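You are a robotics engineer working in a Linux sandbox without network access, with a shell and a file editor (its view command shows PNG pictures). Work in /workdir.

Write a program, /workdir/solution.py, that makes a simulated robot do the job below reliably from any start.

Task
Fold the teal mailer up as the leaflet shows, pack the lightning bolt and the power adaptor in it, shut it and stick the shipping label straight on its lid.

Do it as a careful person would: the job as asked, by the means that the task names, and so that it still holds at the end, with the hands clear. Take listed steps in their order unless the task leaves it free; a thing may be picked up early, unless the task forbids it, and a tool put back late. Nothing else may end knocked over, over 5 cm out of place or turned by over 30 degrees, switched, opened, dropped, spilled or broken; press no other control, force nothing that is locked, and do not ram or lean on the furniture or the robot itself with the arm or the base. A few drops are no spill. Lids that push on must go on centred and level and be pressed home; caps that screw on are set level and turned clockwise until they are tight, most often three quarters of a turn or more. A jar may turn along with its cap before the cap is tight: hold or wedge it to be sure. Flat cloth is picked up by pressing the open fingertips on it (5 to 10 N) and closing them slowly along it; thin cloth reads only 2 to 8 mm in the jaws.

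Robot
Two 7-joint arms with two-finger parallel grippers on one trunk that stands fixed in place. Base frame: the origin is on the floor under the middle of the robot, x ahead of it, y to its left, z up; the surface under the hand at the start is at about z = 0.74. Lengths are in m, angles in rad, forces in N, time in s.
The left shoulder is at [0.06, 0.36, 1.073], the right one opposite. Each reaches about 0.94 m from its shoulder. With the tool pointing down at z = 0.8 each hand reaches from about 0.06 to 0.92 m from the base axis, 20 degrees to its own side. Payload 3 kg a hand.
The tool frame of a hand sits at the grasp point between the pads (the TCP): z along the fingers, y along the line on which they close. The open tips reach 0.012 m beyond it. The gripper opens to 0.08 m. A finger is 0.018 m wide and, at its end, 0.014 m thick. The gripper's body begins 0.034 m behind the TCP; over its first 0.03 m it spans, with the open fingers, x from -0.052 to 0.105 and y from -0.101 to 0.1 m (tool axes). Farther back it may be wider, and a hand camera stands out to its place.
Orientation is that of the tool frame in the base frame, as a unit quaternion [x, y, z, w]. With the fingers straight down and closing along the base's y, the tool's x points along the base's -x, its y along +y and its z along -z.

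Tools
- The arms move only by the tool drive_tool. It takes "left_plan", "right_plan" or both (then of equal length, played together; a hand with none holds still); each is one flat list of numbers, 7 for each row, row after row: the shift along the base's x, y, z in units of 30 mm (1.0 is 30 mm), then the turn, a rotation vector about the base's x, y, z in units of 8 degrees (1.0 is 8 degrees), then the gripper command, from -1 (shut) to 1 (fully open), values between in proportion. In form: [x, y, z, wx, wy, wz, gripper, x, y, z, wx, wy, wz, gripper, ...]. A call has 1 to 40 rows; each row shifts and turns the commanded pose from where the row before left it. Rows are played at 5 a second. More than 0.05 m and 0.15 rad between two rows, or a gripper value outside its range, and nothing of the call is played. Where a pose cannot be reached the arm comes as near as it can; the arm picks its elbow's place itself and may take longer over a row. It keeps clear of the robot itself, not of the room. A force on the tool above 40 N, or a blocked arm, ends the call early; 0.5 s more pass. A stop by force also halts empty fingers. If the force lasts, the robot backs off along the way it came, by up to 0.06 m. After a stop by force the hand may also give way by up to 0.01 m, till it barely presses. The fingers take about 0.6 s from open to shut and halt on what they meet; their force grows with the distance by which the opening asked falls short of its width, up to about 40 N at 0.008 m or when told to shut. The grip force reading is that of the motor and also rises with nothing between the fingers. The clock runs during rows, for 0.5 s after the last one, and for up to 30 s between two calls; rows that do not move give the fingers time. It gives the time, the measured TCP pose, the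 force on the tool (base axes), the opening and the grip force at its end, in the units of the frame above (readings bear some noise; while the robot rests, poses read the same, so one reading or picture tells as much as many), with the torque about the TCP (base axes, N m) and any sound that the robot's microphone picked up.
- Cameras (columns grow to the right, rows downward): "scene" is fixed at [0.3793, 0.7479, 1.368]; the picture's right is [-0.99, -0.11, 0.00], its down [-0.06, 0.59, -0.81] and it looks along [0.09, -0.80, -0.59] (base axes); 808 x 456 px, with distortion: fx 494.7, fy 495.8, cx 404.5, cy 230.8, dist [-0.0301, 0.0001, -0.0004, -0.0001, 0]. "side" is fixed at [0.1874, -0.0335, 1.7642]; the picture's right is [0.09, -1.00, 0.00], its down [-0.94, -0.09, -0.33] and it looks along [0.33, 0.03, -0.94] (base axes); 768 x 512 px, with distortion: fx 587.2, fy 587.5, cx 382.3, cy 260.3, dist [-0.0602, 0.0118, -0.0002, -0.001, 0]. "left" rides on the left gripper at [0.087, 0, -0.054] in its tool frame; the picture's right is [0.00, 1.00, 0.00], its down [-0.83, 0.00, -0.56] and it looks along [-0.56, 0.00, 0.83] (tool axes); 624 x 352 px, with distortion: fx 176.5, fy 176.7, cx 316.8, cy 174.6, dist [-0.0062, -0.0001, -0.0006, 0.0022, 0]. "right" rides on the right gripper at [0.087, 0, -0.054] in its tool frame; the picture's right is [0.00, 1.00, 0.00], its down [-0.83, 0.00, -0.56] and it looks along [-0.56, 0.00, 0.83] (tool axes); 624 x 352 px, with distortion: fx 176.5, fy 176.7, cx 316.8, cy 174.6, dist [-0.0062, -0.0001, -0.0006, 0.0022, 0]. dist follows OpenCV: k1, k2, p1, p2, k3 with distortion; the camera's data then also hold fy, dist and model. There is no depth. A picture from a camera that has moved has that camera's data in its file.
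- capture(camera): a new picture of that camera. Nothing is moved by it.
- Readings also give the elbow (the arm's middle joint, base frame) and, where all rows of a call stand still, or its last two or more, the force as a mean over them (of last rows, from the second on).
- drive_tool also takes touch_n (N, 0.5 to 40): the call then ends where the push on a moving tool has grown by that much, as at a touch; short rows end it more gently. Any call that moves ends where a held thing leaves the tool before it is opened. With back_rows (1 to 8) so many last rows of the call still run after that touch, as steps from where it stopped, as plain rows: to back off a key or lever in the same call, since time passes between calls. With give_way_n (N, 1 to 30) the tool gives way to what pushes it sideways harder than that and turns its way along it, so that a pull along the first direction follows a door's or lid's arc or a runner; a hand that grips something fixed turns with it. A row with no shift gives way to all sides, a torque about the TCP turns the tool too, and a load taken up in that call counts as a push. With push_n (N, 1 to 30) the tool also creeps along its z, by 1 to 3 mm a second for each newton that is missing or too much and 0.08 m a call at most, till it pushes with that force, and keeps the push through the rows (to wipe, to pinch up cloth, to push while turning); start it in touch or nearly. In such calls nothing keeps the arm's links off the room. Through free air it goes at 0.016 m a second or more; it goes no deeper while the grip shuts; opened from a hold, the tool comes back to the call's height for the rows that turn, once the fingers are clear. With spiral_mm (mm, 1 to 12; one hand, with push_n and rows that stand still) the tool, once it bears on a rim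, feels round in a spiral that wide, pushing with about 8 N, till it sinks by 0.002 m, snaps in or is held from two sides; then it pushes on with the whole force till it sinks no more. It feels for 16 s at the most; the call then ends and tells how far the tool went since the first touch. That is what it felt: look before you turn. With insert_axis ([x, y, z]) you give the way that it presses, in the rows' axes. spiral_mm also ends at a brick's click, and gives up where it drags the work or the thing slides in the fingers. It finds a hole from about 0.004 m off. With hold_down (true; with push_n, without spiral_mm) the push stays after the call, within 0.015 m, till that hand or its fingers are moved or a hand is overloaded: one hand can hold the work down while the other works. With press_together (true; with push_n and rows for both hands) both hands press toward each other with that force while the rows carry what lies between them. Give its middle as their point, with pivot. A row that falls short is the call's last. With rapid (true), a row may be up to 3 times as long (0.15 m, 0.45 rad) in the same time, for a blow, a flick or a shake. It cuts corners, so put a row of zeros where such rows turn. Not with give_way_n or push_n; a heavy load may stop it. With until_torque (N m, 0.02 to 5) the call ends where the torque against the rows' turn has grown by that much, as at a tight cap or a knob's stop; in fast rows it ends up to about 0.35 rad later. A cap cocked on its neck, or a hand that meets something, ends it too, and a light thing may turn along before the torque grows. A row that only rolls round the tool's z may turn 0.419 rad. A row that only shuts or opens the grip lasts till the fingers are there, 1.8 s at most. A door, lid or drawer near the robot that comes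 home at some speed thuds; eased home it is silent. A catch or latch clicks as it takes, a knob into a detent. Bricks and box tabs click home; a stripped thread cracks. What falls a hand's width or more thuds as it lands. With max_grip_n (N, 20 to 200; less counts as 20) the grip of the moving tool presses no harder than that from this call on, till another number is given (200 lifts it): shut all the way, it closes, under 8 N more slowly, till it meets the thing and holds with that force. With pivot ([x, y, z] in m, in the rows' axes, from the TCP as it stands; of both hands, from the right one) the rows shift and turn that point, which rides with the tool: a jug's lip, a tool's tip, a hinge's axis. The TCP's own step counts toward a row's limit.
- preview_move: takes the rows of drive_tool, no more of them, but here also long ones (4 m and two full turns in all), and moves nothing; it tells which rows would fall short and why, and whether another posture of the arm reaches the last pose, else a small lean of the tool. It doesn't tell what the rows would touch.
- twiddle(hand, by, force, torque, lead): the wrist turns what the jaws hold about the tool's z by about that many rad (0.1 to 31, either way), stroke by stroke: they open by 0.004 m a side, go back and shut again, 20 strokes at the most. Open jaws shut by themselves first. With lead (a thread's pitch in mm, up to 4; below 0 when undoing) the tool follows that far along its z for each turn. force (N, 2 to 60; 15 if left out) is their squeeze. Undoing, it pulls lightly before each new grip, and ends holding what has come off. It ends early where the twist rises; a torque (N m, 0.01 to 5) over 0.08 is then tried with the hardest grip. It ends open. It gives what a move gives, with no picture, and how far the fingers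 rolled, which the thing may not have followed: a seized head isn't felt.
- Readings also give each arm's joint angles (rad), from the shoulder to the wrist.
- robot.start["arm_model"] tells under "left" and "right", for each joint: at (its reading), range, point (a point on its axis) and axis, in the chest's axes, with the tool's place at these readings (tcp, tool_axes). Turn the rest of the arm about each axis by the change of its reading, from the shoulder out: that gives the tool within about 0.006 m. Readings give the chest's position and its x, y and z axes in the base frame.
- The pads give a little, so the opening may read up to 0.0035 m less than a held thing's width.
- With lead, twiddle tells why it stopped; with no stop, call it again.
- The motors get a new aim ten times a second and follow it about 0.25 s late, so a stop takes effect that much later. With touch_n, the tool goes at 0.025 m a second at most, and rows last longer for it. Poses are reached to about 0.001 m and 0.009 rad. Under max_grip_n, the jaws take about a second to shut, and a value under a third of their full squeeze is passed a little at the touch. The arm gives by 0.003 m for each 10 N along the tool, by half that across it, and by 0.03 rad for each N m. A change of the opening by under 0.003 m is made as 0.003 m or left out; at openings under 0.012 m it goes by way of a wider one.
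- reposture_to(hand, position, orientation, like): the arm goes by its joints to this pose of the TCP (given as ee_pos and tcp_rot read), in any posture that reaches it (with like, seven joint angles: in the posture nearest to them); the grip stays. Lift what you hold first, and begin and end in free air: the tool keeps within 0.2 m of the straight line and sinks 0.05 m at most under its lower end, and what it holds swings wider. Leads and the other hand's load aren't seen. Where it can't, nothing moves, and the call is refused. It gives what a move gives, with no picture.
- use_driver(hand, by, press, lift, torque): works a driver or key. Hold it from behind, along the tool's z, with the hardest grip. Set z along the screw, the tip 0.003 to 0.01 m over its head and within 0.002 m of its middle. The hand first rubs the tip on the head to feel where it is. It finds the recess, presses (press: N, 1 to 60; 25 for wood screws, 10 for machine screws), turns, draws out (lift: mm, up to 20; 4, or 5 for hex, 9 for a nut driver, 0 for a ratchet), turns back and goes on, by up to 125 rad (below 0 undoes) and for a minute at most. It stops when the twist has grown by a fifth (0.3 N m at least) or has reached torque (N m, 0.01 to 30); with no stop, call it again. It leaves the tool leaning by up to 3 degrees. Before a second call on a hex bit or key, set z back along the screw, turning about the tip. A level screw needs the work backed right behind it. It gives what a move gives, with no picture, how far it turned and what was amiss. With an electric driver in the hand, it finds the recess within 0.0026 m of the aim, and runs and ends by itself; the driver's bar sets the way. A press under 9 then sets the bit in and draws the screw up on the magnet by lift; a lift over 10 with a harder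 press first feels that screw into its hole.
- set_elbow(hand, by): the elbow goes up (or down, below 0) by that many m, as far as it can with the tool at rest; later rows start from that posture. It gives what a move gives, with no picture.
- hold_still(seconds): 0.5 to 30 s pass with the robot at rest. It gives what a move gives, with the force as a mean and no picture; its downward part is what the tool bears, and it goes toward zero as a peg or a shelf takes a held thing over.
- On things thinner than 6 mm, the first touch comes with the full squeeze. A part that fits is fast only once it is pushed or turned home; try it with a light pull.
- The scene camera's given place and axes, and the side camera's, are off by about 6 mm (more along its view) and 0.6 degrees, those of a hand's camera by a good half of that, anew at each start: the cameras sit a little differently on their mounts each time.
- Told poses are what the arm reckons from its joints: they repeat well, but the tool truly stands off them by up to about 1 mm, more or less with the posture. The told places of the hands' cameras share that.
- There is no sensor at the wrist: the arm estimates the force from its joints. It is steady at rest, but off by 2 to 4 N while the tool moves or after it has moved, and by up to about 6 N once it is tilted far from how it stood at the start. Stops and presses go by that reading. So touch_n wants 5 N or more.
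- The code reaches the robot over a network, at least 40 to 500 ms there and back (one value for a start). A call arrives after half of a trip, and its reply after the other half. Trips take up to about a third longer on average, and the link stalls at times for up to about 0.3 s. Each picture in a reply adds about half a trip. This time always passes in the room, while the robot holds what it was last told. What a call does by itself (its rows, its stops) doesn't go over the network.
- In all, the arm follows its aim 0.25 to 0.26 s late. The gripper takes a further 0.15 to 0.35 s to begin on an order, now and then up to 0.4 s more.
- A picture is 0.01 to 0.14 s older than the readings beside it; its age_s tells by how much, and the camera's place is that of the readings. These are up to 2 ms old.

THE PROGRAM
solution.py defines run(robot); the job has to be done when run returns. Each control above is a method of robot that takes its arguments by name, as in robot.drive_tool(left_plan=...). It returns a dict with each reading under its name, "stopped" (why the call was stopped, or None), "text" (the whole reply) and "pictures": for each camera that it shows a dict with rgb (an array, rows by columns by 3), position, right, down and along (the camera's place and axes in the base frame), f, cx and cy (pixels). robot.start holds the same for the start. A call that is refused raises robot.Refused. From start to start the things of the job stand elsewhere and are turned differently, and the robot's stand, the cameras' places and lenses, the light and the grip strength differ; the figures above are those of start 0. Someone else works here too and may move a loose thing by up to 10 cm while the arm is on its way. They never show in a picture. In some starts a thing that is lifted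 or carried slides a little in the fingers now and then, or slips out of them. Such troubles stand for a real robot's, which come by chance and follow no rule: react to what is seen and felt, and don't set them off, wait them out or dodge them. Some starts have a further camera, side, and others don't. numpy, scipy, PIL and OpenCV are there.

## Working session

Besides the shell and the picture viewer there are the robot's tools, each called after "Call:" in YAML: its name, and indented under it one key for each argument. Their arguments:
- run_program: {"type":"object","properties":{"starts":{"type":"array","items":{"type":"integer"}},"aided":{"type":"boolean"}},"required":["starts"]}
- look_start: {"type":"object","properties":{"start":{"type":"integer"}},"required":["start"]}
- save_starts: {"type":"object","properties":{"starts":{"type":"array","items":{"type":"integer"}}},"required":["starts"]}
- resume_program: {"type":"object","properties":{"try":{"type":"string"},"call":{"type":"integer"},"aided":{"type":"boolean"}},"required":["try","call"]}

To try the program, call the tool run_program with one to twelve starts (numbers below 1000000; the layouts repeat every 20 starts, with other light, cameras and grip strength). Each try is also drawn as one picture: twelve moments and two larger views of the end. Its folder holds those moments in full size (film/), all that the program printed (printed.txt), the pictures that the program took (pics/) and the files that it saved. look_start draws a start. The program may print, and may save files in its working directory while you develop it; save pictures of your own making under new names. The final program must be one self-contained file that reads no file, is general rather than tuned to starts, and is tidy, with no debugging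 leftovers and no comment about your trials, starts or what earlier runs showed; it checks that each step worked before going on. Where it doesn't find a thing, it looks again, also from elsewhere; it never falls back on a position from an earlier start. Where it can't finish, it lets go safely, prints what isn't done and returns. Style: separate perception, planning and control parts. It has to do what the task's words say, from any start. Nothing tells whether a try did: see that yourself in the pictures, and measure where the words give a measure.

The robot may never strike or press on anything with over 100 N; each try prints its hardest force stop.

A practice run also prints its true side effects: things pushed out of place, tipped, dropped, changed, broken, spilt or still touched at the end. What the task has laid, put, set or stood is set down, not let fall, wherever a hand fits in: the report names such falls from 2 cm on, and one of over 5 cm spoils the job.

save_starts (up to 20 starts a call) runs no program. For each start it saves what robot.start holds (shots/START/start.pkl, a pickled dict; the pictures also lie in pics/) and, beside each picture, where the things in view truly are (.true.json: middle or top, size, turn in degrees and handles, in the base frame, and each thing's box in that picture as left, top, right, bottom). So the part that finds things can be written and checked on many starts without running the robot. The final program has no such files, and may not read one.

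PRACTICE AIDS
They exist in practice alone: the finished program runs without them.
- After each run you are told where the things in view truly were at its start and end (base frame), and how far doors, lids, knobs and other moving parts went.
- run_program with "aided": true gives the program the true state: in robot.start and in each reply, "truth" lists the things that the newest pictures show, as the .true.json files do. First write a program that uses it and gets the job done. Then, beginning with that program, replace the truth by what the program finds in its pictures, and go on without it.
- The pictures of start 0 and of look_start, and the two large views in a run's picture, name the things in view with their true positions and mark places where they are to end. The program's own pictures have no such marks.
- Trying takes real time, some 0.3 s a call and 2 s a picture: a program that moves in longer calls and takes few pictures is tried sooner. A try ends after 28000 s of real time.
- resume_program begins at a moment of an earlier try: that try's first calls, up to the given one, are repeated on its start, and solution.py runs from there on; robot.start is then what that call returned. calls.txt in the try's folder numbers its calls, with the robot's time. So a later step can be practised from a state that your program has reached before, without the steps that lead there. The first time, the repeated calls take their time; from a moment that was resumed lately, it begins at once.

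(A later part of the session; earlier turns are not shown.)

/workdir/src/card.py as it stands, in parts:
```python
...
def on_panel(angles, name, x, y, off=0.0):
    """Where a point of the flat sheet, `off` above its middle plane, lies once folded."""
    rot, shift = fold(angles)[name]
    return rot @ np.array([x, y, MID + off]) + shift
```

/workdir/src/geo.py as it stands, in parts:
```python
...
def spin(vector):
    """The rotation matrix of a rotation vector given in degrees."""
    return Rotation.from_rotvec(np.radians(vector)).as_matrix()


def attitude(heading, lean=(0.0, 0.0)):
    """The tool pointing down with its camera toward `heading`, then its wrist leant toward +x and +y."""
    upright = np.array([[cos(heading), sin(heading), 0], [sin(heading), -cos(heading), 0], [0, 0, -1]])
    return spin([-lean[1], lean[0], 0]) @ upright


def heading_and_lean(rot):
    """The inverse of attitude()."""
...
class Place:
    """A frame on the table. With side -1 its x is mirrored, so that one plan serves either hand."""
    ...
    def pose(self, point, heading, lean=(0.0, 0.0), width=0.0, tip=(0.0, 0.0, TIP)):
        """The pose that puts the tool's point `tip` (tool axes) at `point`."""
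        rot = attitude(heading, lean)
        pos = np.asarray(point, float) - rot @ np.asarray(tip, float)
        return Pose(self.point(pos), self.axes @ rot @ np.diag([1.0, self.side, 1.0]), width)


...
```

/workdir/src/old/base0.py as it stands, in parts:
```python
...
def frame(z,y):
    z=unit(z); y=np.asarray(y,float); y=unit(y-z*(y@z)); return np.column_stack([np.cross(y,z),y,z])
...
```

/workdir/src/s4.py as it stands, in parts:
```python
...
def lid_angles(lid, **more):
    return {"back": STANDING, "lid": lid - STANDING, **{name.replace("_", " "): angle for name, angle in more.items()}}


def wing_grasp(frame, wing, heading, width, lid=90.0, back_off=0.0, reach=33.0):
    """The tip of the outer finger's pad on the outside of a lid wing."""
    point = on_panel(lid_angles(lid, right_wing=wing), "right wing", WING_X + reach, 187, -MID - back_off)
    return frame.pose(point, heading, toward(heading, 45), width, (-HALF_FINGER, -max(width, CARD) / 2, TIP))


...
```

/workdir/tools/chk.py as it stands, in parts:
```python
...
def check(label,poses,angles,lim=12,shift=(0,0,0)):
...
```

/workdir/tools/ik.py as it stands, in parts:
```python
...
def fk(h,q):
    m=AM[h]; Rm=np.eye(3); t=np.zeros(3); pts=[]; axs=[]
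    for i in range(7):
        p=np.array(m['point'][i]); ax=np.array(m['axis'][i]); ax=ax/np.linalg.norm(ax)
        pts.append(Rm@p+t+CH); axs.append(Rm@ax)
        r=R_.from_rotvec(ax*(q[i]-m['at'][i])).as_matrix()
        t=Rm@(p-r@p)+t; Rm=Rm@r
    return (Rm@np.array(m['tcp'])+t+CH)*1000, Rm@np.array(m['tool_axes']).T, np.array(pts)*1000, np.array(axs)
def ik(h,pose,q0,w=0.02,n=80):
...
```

```bash
cd /workdir && head -8 runs/056_start16/printed.txt | sed 's/J\[[^]]*\]//g' | cut -c1-260; ls runs/056_start16/pics | grep png; python3 - <<'E'
import cv2,glob,numpy as np
fs=sorted(glob.glob('/workdir/runs/056_start16/pics/*scene.png'))[:6]
ims=[cv2.resize(cv2.imread(f)[140:340,260:480],None,fx=2.4,fy=2.4,interpolation=cv2.INTER_CUBIC) for f in fs]
cv2.imwrite('/workdir/view/m.png',np.vstack([np.hstack(ims[:3]),np.hstack(ims[3:])]))
E
```

```text
584 flat: l[-70.6  47.4 139.4] w12.7 F[-2.2  2.7  4.3]  r[ 70.4  47.7 139.5] w12.7 F[ 3.2 -0.8  1.6]  box[-1. -3.  1.] -90/0 lbe=90 liw=92 llw=160 lwt=87 rbe=90 riw=90 rlw=158 row=90 rwt=89
590 free: l[-69.9  47.7 139.5] w12.7 F[-0.4  2.3  4.7]  r[213.5  42.  199.1] w42.1 F[-0.2  1.4  0.9]  box[-0. -2.  2.] -90/0 bw=90 fw=90 lbe=90 lfe=90 liw=92 llw=160 low=90 lwt=87 l=2 rlw=93
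596 ajar: l[-70.2  -1.2 114.9] w13.0 F[0.7 3.5 9.6]  r[213.4  44.  199. ] w42.1 F[-1.7  0.4  1.3]  box[ 1. -4.  1.] -88/0 bw=91 fw=90 lbe=90 lfe=90 liw=92 llw=157 low=90 lwt=87 l=39 rlw=93
607 30: l[-69.9  -0.8 114.1] w12.5 F[0.6 2.6 3.8]  r[  1.2 -19.3 144.8] w78.3 F[-1.5  1.6  3. ]  box[8. 5. 5.] -94/4 fw=90 lbe=90 lfe=90 liw=92 llw=164 low=90 lwt=87 l=49 rlw=93 rwt=89 tf=6
610 60: l[-69.8  -0.9 113.6] w13.0 F[0.9 4.4 5. ]  r[  0.7 -19.6 133.6] w78.5 F[-1.6 -3.2  4.4]  box[12. 16.  9.] -98/6 bw=91 fw=90 lbe=90 lfe=90 liw=93 llw=172 low=90 lwt=87 l=57 rlw=92 rwt=89 tf=9
614 90: l[-70.8  -1.2 114.3] w12.2 F[-0.1  3.5  2.5]  r[  1.4 -10.  119.4] w78.3 F[-1.  -1.4  2.1]  box[10. 15.  2.] -93/0 bw=91 fw=90 lbe=90 lfe=90 liw=93 llw=168 low=90 lwt=87 l=56 rlw=92 rwt=89 tf=53
617 114: l[-70.3  -0.1 112.9] w12.2 F[ 0.1  5.9 -3.3]  r[  0.6  -2.2 113.9] w69.4 F[ 1.  -8.1 12.2]  box[14. 25.  1.] -96/0 bw=91 fw=90 lbe=90 lfe=90 liw=93 llw=151 low=90 lwt=87 l=60 rlw=92 rwt=89 tf=53
624 left off: l[-214.    -3.8  169.8] w42.4 F[2.  2.3 5.6]  r[  1.2  -1.  110. ] w68.9 F[ 0.2 -2.6  0.5]  box[11. 31.  1.] -92/0 bw=91 fw=90 lfe=90 liw=93 llw=102 low=90 lwt=87 l=66 rfe=90 rlw=92 rwt=89 tf=35
267_side.png
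268_side.png
272_side.png
274_side.png
275_side.png
278_side.png
281_scene.png
283_scene.png
285_scene.png
287_scene.png
289_scene.png
291_scene.png
293_scene.png
295_scene.png
297_scene.png
299_scene.png
301_scene.png
305_side.png
307_side.png
```

View /workdir/view/m.png

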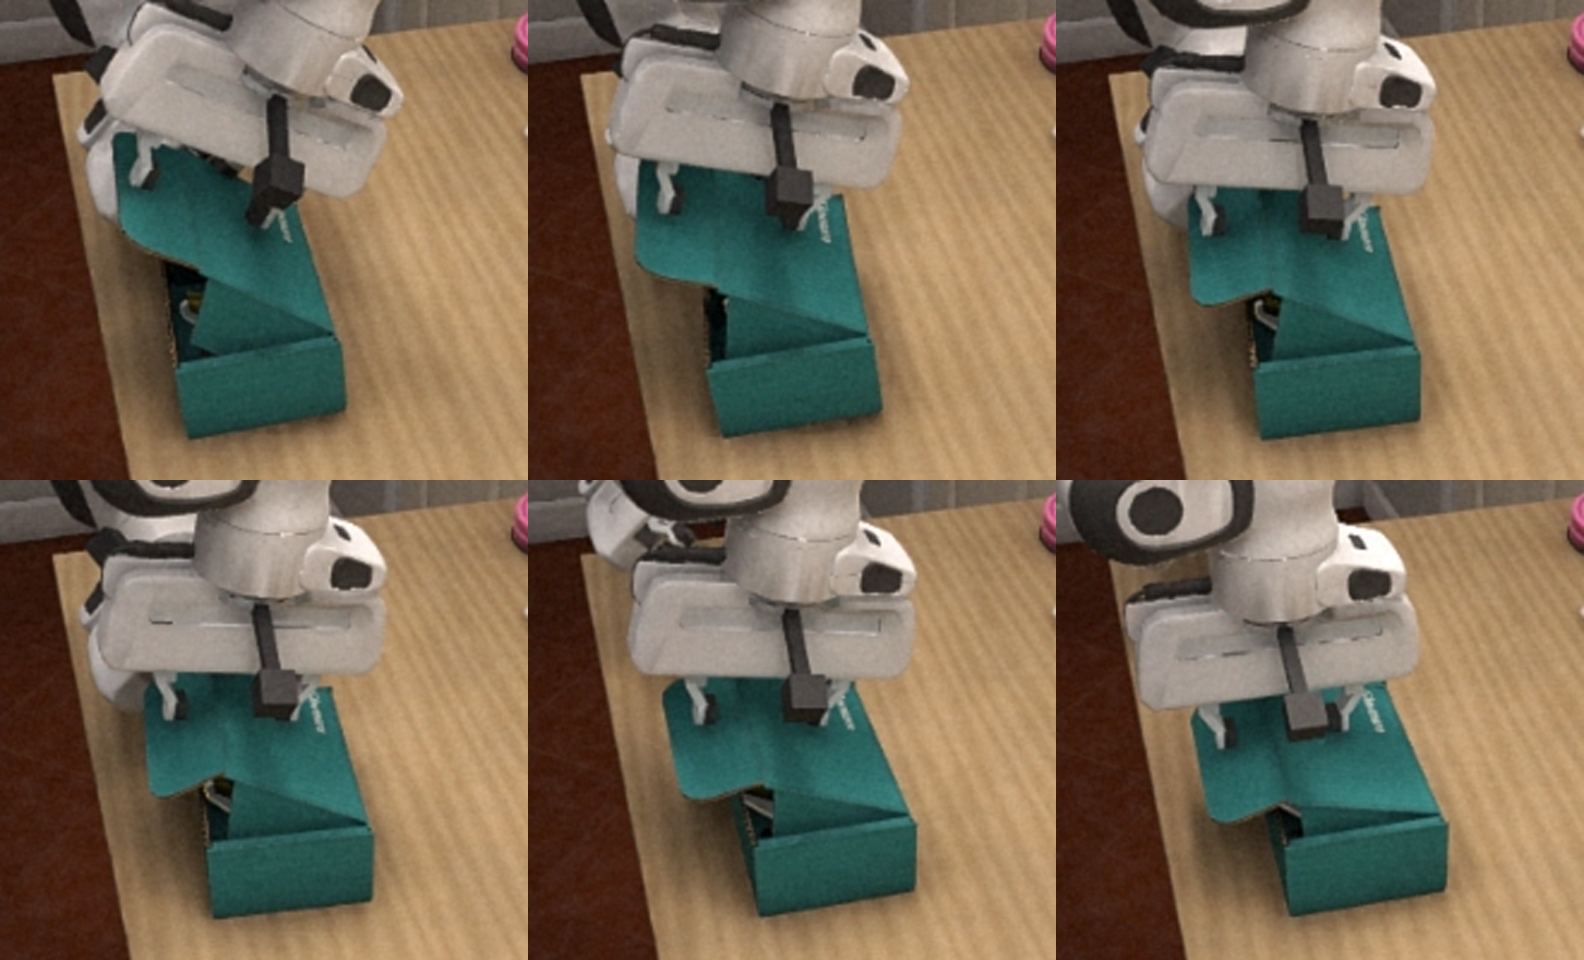

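```bash
cd /workdir && cat > /tmp/w.py <<'E'
exec(open('/workdir/tools/chk.py').read()); exec(open('/workdir/tools/ik.py').read()); exec(open('/workdir/src/s4.py').read())
np.set_printoptions(precision=2,suppress=True,linewidth=200)
BASE={'front':90,'right outer':90,'left outer':90,'right top':90,'left top':90,'right inner':90,'left inner':90,'right front ear':90,'left front ear':90,'right back ear':90,'left back ear':90}
def tp(frame,lid,tuck,width,x,t,lean):
    point = on_panel(lid_angles(lid, tuck=tuck), "tuck", x, 229.1 + t)
    rot=spin([lid-90+tuck,0,0])@attitude(180,(lean,0))
    return frame.pose(point,*heading_and_lean(rot),width,tip=(0,0,0))
B=Place([412,0,740],-90,-1)
for x,t,lean in ((72,40,90),(72,42,80),(71,42,72),(70,42,65)):
  q=[1.2,0.5,-1.,2.5,2.,1.9,0.4]
  for th in (0,60,105,115,125):
    q,e=ik('left',tp(B,92,th,3,x,t,lean),q); pts=fk('left',q)[2]
    check(f'{x} {t} {lean} th{th} {q} {e:.3f} z {pts[4:,2].round()-740}',[tp(O,92,th,3,x,t,lean)],{**BASE,**lid_angles(92,tuck=th)},lim=10)
for th in (0,30,45,60):
    check(f'wing {th}',[wing_grasp(f,th,-th,3) for f in (O,M)],{**BASE,**lid_angles(93,tuck=72,right_wing=th,left_wing=th)},lim=15)
for k in (64, -52, 20), (78, -36, 42), (96, -20, 46):
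    check(f'wing {k}',[wing_grasp(f,*k) for f in (O,M)],{**BASE,**lid_angles(93,tuck=72,right_wing=k[0],left_wing=k[0])},lim=15)
E
python3 /tmp/w.py | sed 's/[01]finger\/[a-z]* wing -*[0-9]*; //g; s/0finger\/tuck -0//'
```

```text
72 40 90 th0 [ 1.25  0.47 -1.03  2.52  1.97  1.83  0.44] 0.000 z [293. 293. 214.] ; 0block/right wing 5
72 40 90 th60 [ 1.35  0.54 -1.09  2.61  2.03  1.91 -0.66] 0.000 z [273. 273. 193.] ; 0block/right wing -0
72 40 90 th105 [ 1.36  0.72 -1.06  2.6   2.14  2.05 -1.45] 0.000 z [243. 243. 163.] ; 0body/right wing -1; 0block/right wing -1
72 40 90 th115 [ 1.36  0.76 -1.05  2.59  2.17  2.08 -1.61] 0.000 z [236. 236. 156.] ; 0body/right wing -1; 0block/right wing -0
72 40 90 th125 [ 1.36  0.8  -1.05  2.57  2.2   2.11 -1.78] 0.000 z [230. 230. 150.] ; 0body/right wing -1; 0block/right wing 1
72 42 80 th0 [ 1.41  0.35 -1.16  2.54  1.88  1.57  0.49] 0.000 z [327. 327. 234.] 
72 42 80 th60 [ 1.51  0.38 -1.18  2.7   2.13  1.64 -0.67] 0.000 z [291. 291. 202.] ; 0block/right wing 8
72 42 80 th105 [ 1.38  0.66 -1.01  2.69  2.34  2.01 -1.45] 0.000 z [232. 232. 157.] ; 0body/right wing 2; 0body/right outer 7; 0body/right top 8; 0block/right wing 2
72 42 80 th115 [ 1.36  0.73 -0.98  2.67  2.38  2.09 -1.61] 0.000 z [219. 219. 147.] ; 0body/right wing -1; 0body/right outer 7; 0body/right top 8; 0block/right wing 1
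72 42 80 th125 [ 1.34  0.8  -0.96  2.64  2.41  2.16 -1.77] 0.000 z [207. 207. 139.] ; 0body/right wing -1; 0body/right outer 7; 0body/right top 7; 0block/right wing -0; 0cam/front 9; 0cam/right front ear 10; 0cam/right outer 6; 0cam/right top 7
71 42 72 th0 [ 1.56  0.26 -1.26  2.54  1.8   1.36  0.55] 0.000 z [350. 350. 247.] 
71 42 72 th60 [ 1.68  0.25 -1.28  2.75  2.23  1.42 -0.7 ] 0.000 z [304. 304. 208.] 
71 42 72 th105 [ 1.45  0.66 -0.98  2.75  2.56  2.   -1.42] 0.000 z [223. 223. 153.] ; 0body/right back ear 7; 0body/right wing 7; 0body/right outer 2; 0body/right top 3; 0body/right inner 9; 0block/right wing 3
71 42 72 th115 [ 1.4   0.75 -0.93  2.72  2.61  2.12 -1.57] 0.000 z [204. 204. 141.] ; 0body/right back ear 6; 0body/right wing -1; 0body/right outer 2; 0body/right top 2; 0body/right inner 9; 0block/right wing 2
71 42 72 th125 [ 1.37  0.84 -0.9   2.68  2.66  2.22 -1.71] 0.000 z [187. 187. 130.] ; 0body/back 6; 0body/right back ear 6; 0body/right wing -1; 0body/right outer 2; 0body/right top 3; 0body/right inner 9; 0block/right wing 0; 0cam/front 2; 0cam/right front ear 4; 0cam/right outer 1; 0cam/right top 3; 0cam/right inner 4
70 42 65 th0 [ 1.7   0.18 -1.35  2.53  1.71  1.16  0.62] 0.000 z [367. 367. 258.] 
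70 42 65 th60 [ 1.88  0.14 -1.43  2.77  2.34  1.21 -0.77] 0.000 z [316. 316. 214.] 
70 42 65 th105 [ 1.53  0.68 -0.95  2.8   2.79  1.99 -1.37] 0.000 z [214. 214. 150.] ; 0body/right back ear 4; 0body/right outer -1; 0body/right top -1; 0body/right inner 4; 0block/right wing 8
70 42 65 th115 [ 1.46  0.78 -0.88  2.76  2.86  2.13 -1.5 ] 0.000 z [191. 191. 136.] ; 0body/right back ear 1; 0body/right wing -1; 0body/right outer -1; 0body/right top -0; 0body/right inner 4; 0block/right wing 4
70 42 65 th125 [ 1.38  0.85 -0.81  2.71  2.86  2.25 -1.66] 0.000 z [171. 171. 124.] ; 0body/back 2; 0body/right back ear 1; 0body/right wing -1; 0body/right outer -1; 0body/right top -1; 0body/right inner 4; 0block/right wing 1; 0cam/front 2; 0cam/right front ear 4; 0cam/right outer 2; 0cam/right top 3; 0cam/right inner 4
wing 0 HH finger-finger 230
wing 30 HH body-body 163
wing 45 HH body-body 103
wing 60 HH body-body 47
wing (64, -52, 20) HH body-body 51
wing (78, -36, 42) HH body-body 77
wing (96, -20, 46) HH finger-finger 119
```

```bash
cd /workdir; ls; ls src tools runs | head -120; cat b.sh; cat src/geo.py src/card.py
```

```text
__pycache__
b.sh
pics
runs
shots
solution.py
src
start0
tools
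view
runs:
002_start10
003_start3
004_start16
005_start16
006_start16
007_start6
008_start6
009_start16
010_start16
011_start16
012_start16
013_start16
014_start16
015_start16
016_start16
017_start16
018_start16
019_start6
020_start6
021_start3
021_start6
022_start16
023_start16
024_start16
025_start16
026_start16
027_start16
028_start16
029_start16
030_start16
031_start16
032_start16
033_start16
034_start16
035_start16
036_start16
037_start16
038_start16
039_start16
040_start16
041_start16
042_start16
043_start16
044_start16
045_start16
046_start16
047_start16
048_start16
049_start16
050_start16
051_start16
052_start16
053_start16
054_start16
055_start16
056_start16

src:
card.py
ctl.py
dev.py
geo.py
old
s0.py
s2.py
s3.py
s4.py
x1.py
x2.py
x3.py
x4.py

tools:
cam.py
chk.py
geom.py
ik.py
mont.py
pics.py
summ.py
#!/bin/bash
# usage: b.sh part...   (concatenates src/part.py into solution.py)
cd /workdir; : > solution.py; for p in "$@"; do cat src/$p.py >> solution.py; done; python3 -m py_compile solution.py && echo built
import re
import time
from collections import namedtuple

import cv2
import numpy as np
from scipy.spatial.transform import Rotation

# ======================================================================================
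# Geometry. Lengths are in mm and angles in degrees; only the Arms class speaks metres.
# ======================================================================================

TIP = 12.2          # fingertips, beyond the TCP
HALF_FINGER = 8.7   # half a finger's width
FINGER = 14.0       # a finger's thickness at its end
UP = np.array([0.0, 0.0, 1.0])
HAND = {1: "right", -1: "left"}
SIDE = {"right": 1, "left": -1}

Pose = namedtuple("Pose", "pos rot width")


def sin(angle):
    return np.sin(np.radians(angle))


def cos(angle):
    return np.cos(np.radians(angle))


def wrap(angle, middle=0.0):
    return (angle - middle + 180.0) % 360.0 - 180.0 + middle


def toward(heading, amount=1.0):
    return np.array([cos(heading), sin(heading)]) * amount


def spin(vector):
    """The rotation matrix of a rotation vector given in degrees."""
    return Rotation.from_rotvec(np.radians(vector)).as_matrix()


def attitude(heading, lean=(0.0, 0.0)):
    """The tool pointing down with its camera toward `heading`, then its wrist leant toward +x and +y."""
    upright = np.array([[cos(heading), sin(heading), 0], [sin(heading), -cos(heading), 0], [0, 0, -1]])
    return spin([-lean[1], lean[0], 0]) @ upright


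def heading_and_lean(rot):
    """The inverse of attitude()."""
    wrist = -rot[:, 2]
    flat = np.hypot(wrist[0], wrist[1])
    lean = wrist[:2] / max(flat, 1e-9) * np.degrees(np.arctan2(flat, wrist[2]))
    upright = spin([lean[1], -lean[0], 0]) @ rot
    return np.degrees(np.arctan2(upright[1, 0], upright[0, 0])), lean


def corner(heading, lean, direction, width=0.0):
    """The corner of the fingertips (tool axes) that stands out farthest in a direction."""
    signs = np.sign(np.round(np.asarray(direction, float) @ attitude(heading, lean), 6))
    return np.array([signs[0] * HALF_FINGER, signs[1] * (width / 2 + FINGER), TIP])


class Place:
    """A frame on the table. With side -1 its x is mirrored, so that one plan serves either hand."""

    def __init__(self, origin, yaw, side=1, pitch=0.0):
        self.origin = np.array(origin, float)
        self.yaw = float(yaw)
        self.side = side
        self.pitch = pitch
        self.axes = spin(UP * yaw) @ spin([pitch, 0, 0]) @ np.diag([side, 1.0, 1.0])

    def mirrored(self, side):
        return Place(self.origin, self.yaw, side, self.pitch)

    def point(self, local):
        return self.origin + np.asarray(local, float) @ self.axes.T

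    def local(self, point):
        return (np.asarray(point, float) - self.origin) @ self.axes

    def pose(self, point, heading, lean=(0.0, 0.0), width=0.0, tip=(0.0, 0.0, TIP)):
        """The pose that puts the tool's point `tip` (tool axes) at `point`."""
        rot = attitude(heading, lean)
        pos = np.asarray(point, float) - rot @ np.asarray(tip, float)
        return Pose(self.point(pos), self.axes @ rot @ np.diag([1.0, self.side, 1.0]), width)


def shifted(pose, by, width=None):
    return Pose(pose.pos + np.asarray(by, float), pose.rot, pose.width if width is None else width)


def opened(pose, width):
    return pose._replace(width=width)


# ======================================================================================
# The mailer. Its frame: the middle of its floor, y toward the lid, z up from the table.
# ======================================================================================

CARD = 3.0
MID = CARD / 2
HALF_DEPTH = 56.3     # front and back creases
EAR_X = 90.0
SIDE_X = 93.2
WALL = 63.1           # every wall's height, crease to crease
TOP_Z = MID + WALL
LID = 109.7
TUCK = 56.0
WING_X = 82.0

Panel = namedtuple("Panel", "parent hinge outward outline")


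def flat_panels():
    def both_ways(half):
        return half + [(-x, y) for x, y in reversed(half)]

    panels = {
        "floor": Panel(None, None, None, both_ways([(93.2, -56.3), (93.2, 56.3)])),
        "front": Panel("floor", (0, -56.3), (0, -1), both_ways([(90, -56.3), (90, -119.3), (11, -119.3), (7, -111.5)])),
        "back": Panel("floor", (0, 56.3), (0, 1), both_ways([(90, 56.3), (90, 119.4)])),
        "lid": Panel("back", (0, 119.4), (0, 1), both_ways([(82, 119.4), (82, 229.1)])),
        "tuck": Panel("lid", (0, 229.1), (0, 1), both_ways([(77.5, 229.1), (76, 266), (71, 279), (59, 285)])),
    }
    ear = [(90, 59), (141, 60), (141, 102), (116, 114.5), (90, 117)]
    for side, name in HAND.items():
        def add(part, parent, hinge, outline):
            panels[f"{name} {part}"] = Panel(parent, (side * hinge, 0), (side, 0), [(side * x, y) for x, y in outline])

        add("front ear", "front", EAR_X, [(x, -y) for x, y in ear])
        add("back ear", "back", EAR_X, ear)
        add("wing", "lid", WING_X, [(82, 121), (97, 125), (112, 136), (125, 152), (134.5, 170), (134.5, 203), (82, 222)])
        add("outer", "floor", SIDE_X, [(93.2, -57.5), (156.3, -57.5), (156.3, 57.5), (93.2, 57.5)])
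        add("top", f"{name} outer", 156.3, [(156.3, -54), (163, -54), (163, 54), (156.3, 54)])
        add("inner", f"{name} top", 163, [(163, -54), (222.5, -51), (222.5, 51), (163, 51)])
    return panels


PANELS = flat_panels()


def fold(angles):
    """For each panel, the rotation and shift that take it from the flat sheet to the given crease angles."""
    placed = {"floor": (np.eye(3), np.zeros(3))}
    for name, panel in PANELS.items():
        if panel.parent:
            rot, shift = placed[panel.parent]
            hinge = np.array([*panel.hinge, MID])
            own = spin(np.array([panel.outward[1], -panel.outward[0], 0]) * angles.get(name, 0.0))
            placed[name] = rot @ own, rot @ (hinge - own @ hinge) + shift
    return placed


def on_panel(angles, name, x, y, off=0.0):
    """Where a point of the flat sheet, `off` above its middle plane, lies once folded."""
    rot, shift = fold(angles)[name]
    return rot @ np.array([x, y, MID + off]) + shift
```

```bash
cd /workdir; cat src/ctl.py src/dev.py
```

```text
# ======================================================================================
# Control: the arms
# ======================================================================================

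class Trouble(Exception):
    """A step did not go as planned."""


class Arms:
    """Plays lists of poses, and keeps the pose that each hand was last told."""

    HEADING_MIDDLE = {"left": 125.0, "right": -125.0}   # the middle of each wrist's roll
    ELBOW_UP = [0.5, 0.2, 0.2, 2.3, 0.0, 0.8, -0.8]
    ELBOW_OUT = [0.0, 0.7, 0.9, 2.6, -1.6, 0.9, 0.3]     # lets the tool lean toward the robot

    def __init__(self, robot):
        self.robot = robot
        self.reply = robot.start
        self.clicks = 0
        self.told = {hand: self.measured(hand) for hand in SIDE}
        for hand in SIDE:
            if self.told[hand].width < 6:
                self.told[hand] = opened(self.told[hand], 0.0)

    def measured(self, hand):
        return Pose(np.array(self.reply[hand + "_ee_pos"]) * 1000,
                    Rotation.from_quat(self.reply[hand + "_tcp_rot"]).as_matrix(),
                    min(self.reply[hand + "_grip_width"] * 1000, 80.0))

    def force(self, hand):
        return np.array(self.reply[hand + "_contact_force"])

    def settle(self, hand):
        """Takes the measured pose for the told one, after a call that chose its own way."""
        self.told[hand] = opened(self.measured(hand), self.told[hand].width)

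    def between(self, hand, start, end, step, turn):
        """Poses from start to end, rolling the wrist the way that its range allows."""
        (h0, lean0), (h1, lean1) = heading_and_lean(start.rot), heading_and_lean(end.rot)
        h0, h1 = wrap(h0, self.HEADING_MIDDLE[hand]), wrap(h1, self.HEADING_MIDDLE[hand])
        if abs(wrap(h1 - h0)) < 20:
            h1 = h0 + wrap(h1 - h0)
        angle = np.hypot(h1 - h0, np.linalg.norm(lean1 - lean0))
        count = max(1, int(np.ceil(max(np.linalg.norm(end.pos - start.pos) / step, angle / turn) - 1e-6)))
        return [Pose(start.pos + (end.pos - start.pos) * t,
                     attitude(h0 + (h1 - h0) * t, lean0 + (lean1 - lean0) * t),
                     start.width + (end.width - start.width) * t)
                for t in np.arange(1, count + 1) / count]

    def track(self, hand, path, step, turn):
        """One pose a row. A number in the path sets the step length from there on."""
        poses = [self.told[hand]]
        for item in path:
            if isinstance(item, Pose):
                poses += self.between(hand, poses[-1], item, step, turn)
            else:
                step = item
        return poses

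    @staticmethod
    def rows(poses):
        rows = []
        for a, b in zip(poses, poses[1:]):
            turn = np.degrees(Rotation.from_matrix(b.rot @ a.rot.T).as_rotvec())
            rows += [*(b.pos - a.pos) / 30, *turn / 8, np.clip(b.width / 40 - 1, -1, 1)]
        return [float(value) for value in rows]

    def move(self, paths, step=45.0, turn=7.5, loose=False, **options):
        """Plays a path for one hand or for both, and returns why it stopped early, or None.

        With `loose`, the jaws only guide the work, so the path goes on when they lose touch with it."""
        tracks = {hand: self.track(hand, path, step, turn) for hand, path in paths.items()}
        count = max(len(track) for track in tracks.values())
        for track in tracks.values():
            track += [track[-1]] * (count - len(track))
        done = 0
        while done < count - 1:
            parts = {hand: [self.told[hand]] + track[done + 1:done + 41] for hand, track in tracks.items()}
            self.reply = self.robot.drive_tool(**{hand + "_plan": self.rows(part) for hand, part in parts.items()},
                                               **options)
            self.clicks += sum(line.count("click") for line in self.reply["text"].splitlines() if "heard" in line)
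            stopped = self.reply["stopped"]
            for hand, part in parts.items():
                self.told[hand] = part[-1]
                if stopped or "push_n" in options:
                    self.settle(hand)
            row = re.search(r"row (\d+).*left the tool", stopped or "")
            if stopped and not (loose and row):
                return stopped
            done += max(1, int(row.group(1)) - 1) if stopped else 40
        return None

    def go(self, hand, *path, **options):
        return self.go_both({hand: path}, **options)

    def go_both(self, paths, slack=14.0, **options):
        """Plays paths that have to run through, and checks that the hands arrived."""
        stopped = self.move(paths, **options)
        if stopped:
            raise Trouble("a move was stopped: " + str(stopped)[:120])
        for hand in paths:
            there, told = self.measured(hand), self.told[hand]
            askew = np.degrees(Rotation.from_matrix(there.rot @ told.rot.T).magnitude())
            if np.linalg.norm(there.pos - told.pos) > slack or askew > 6:
                self.told[hand] = opened(there, told.width)
                raise Trouble(f"the {hand} hand fell short of its pose")

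    def wait(self, seconds):
        self.reply = self.robot.hold_still(seconds=seconds)

    def fly(self, hand, pose, like=ELBOW_UP):
        """Goes to a pose in free air by the joints, into the posture nearest to `like`."""
        self.reply = self.robot.reposture_to(hand=hand, position=list(pose.pos / 1000), like=like,
                                             orientation=list(Rotation.from_matrix(pose.rot).as_quat()))
        self.settle(hand)

    def grip(self, hand, width, **options):
        """Sets the opening, and returns what it then reads."""
        self.move({hand: [opened(self.told[hand], width)] * 2}, **options)
        return self.measured(hand).width

    def touch(self, hand, by):
        """Feels along `by`. Returns the pose at which the tool just touches, or None."""
        start = self.told[hand]
        if not self.move({hand: [shifted(start, by)]}, step=1.0, touch_n=5):
            return None
        return self.told[hand]

    def press(self, hand, force, rows=6, width=None, **options):
        """Pushes along the tool with a steady force, while the jaws go to `width`."""
        pose = self.told[hand] if width is None else opened(self.told[hand], width)
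        return self.move({hand: [pose] * rows}, push_n=force, loose=True, **options)

    def hold_down(self, hand, force=18.0):
        """From just above the work, presses it onto the table until the hand is moved again."""
        for _ in range(3):
            stopped = self.move({hand: [self.told[hand]] * 8}, push_n=force, hold_down=True, insert_axis=[0, 0, -1])
            if not stopped and self.force(hand)[2] > force / 2:
                return
        raise Trouble(f"the {hand} hand finds nothing to press on")

    def let_up(self, hand, by=25.0):
        self.move({hand: [shifted(self.told[hand], by * UP)] * 2}, step=6.0, loose=True)
        self.settle(hand)

np.set_printoptions(precision=1, suppress=True, linewidth=200)
class Dev:
    def __init__(s, arms): s.a=arms; s.T={}; s.box=None; s.J=False; s.take(arms.reply)
    def take(s, r):
        if 'truth' in r: s.T={t['name'].replace('teal mailer ',''):t for t in r['truth']}
    def cap(s,*cams):
        for c in cams: s.take(s.a.robot.capture(camera=c))
    def place(s, cam='side'):
        s.cap(cam); m=s.T['teal mailer']; s.box=Place([m['centre'][0]*1000,m['centre'][1]*1000,740],m['yaw']); return s.box
    def where(s,*ns): print({n:s.box.local(np.array(s.T[n]['centre'])*1000).round() for n in ns if n in s.T})
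    def ang(s,n): return s.T[n]['now']
    def rep(s, name, *hands):
        s.take(s.a.reply); m=s.T.get('teal mailer'); out=f"{s.a.reply['clock']:.0f} {name}:"
        for h in hands:
            p=s.a.measured(h); out+=f" {h[0]}{s.box.local(p.pos) if s.box else p.pos} w{p.width:.1f} F{s.a.force(h)@(s.box.axes if s.box else np.eye(3))}"+(f" J{np.array(s.a.reply[h+'_joint angles'])}" if s.J else '')
        if m: out+=f" box{(s.box.local(np.array(m['centre'])*1000) if s.box else np.array(m['centre'])*1000).round()} {m['yaw']:.0f}/{m['tilt']}"
        out+=''.join(' <'+l[:90]+'>' for l in s.a.reply['text'].split('\n') if 'sound' in l or 'click' in l or 'heard' in l or 'microphone' in l)
        print(out,' '.join(f"{''.join(w[0] for w in n.split())}={t['now']:.0f}" for n,t in sorted(s.T.items()) if 'now' in t and abs(t['now'])>1.5))

def run(robot):
    LOG=[]; raw=robot.drive_tool
    class Spy:
        def __getattr__(s,n):
            f=getattr(robot,n)
            if not callable(f) or n in('capture','preview_move'): return f
            def g(**k):
                r=f(**k); LOG.append((n,k,{x:v for x,v in r.items() if x not in('pictures','truth')})); return r
            return g
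    LOG.append(('start',{},{x:v for x,v in robot.start.items() if x not in('pictures','truth')}))
    a=Arms(Spy()); d=Dev(a)
    try: main(a,d)
    except Trouble as e:
        print('TROUBLE',e); print(why(a.reply)); d.rep('trouble','left','right')
    finally:
        import pickle; pickle.dump(LOG,open('log.pkl','wb'))


def why(r):
    return ' | '.join(l for l in r['text'].split('\n') if not l.startswith(('left_','right_','chest','clock')) or 'joint' in l)[:900]
```

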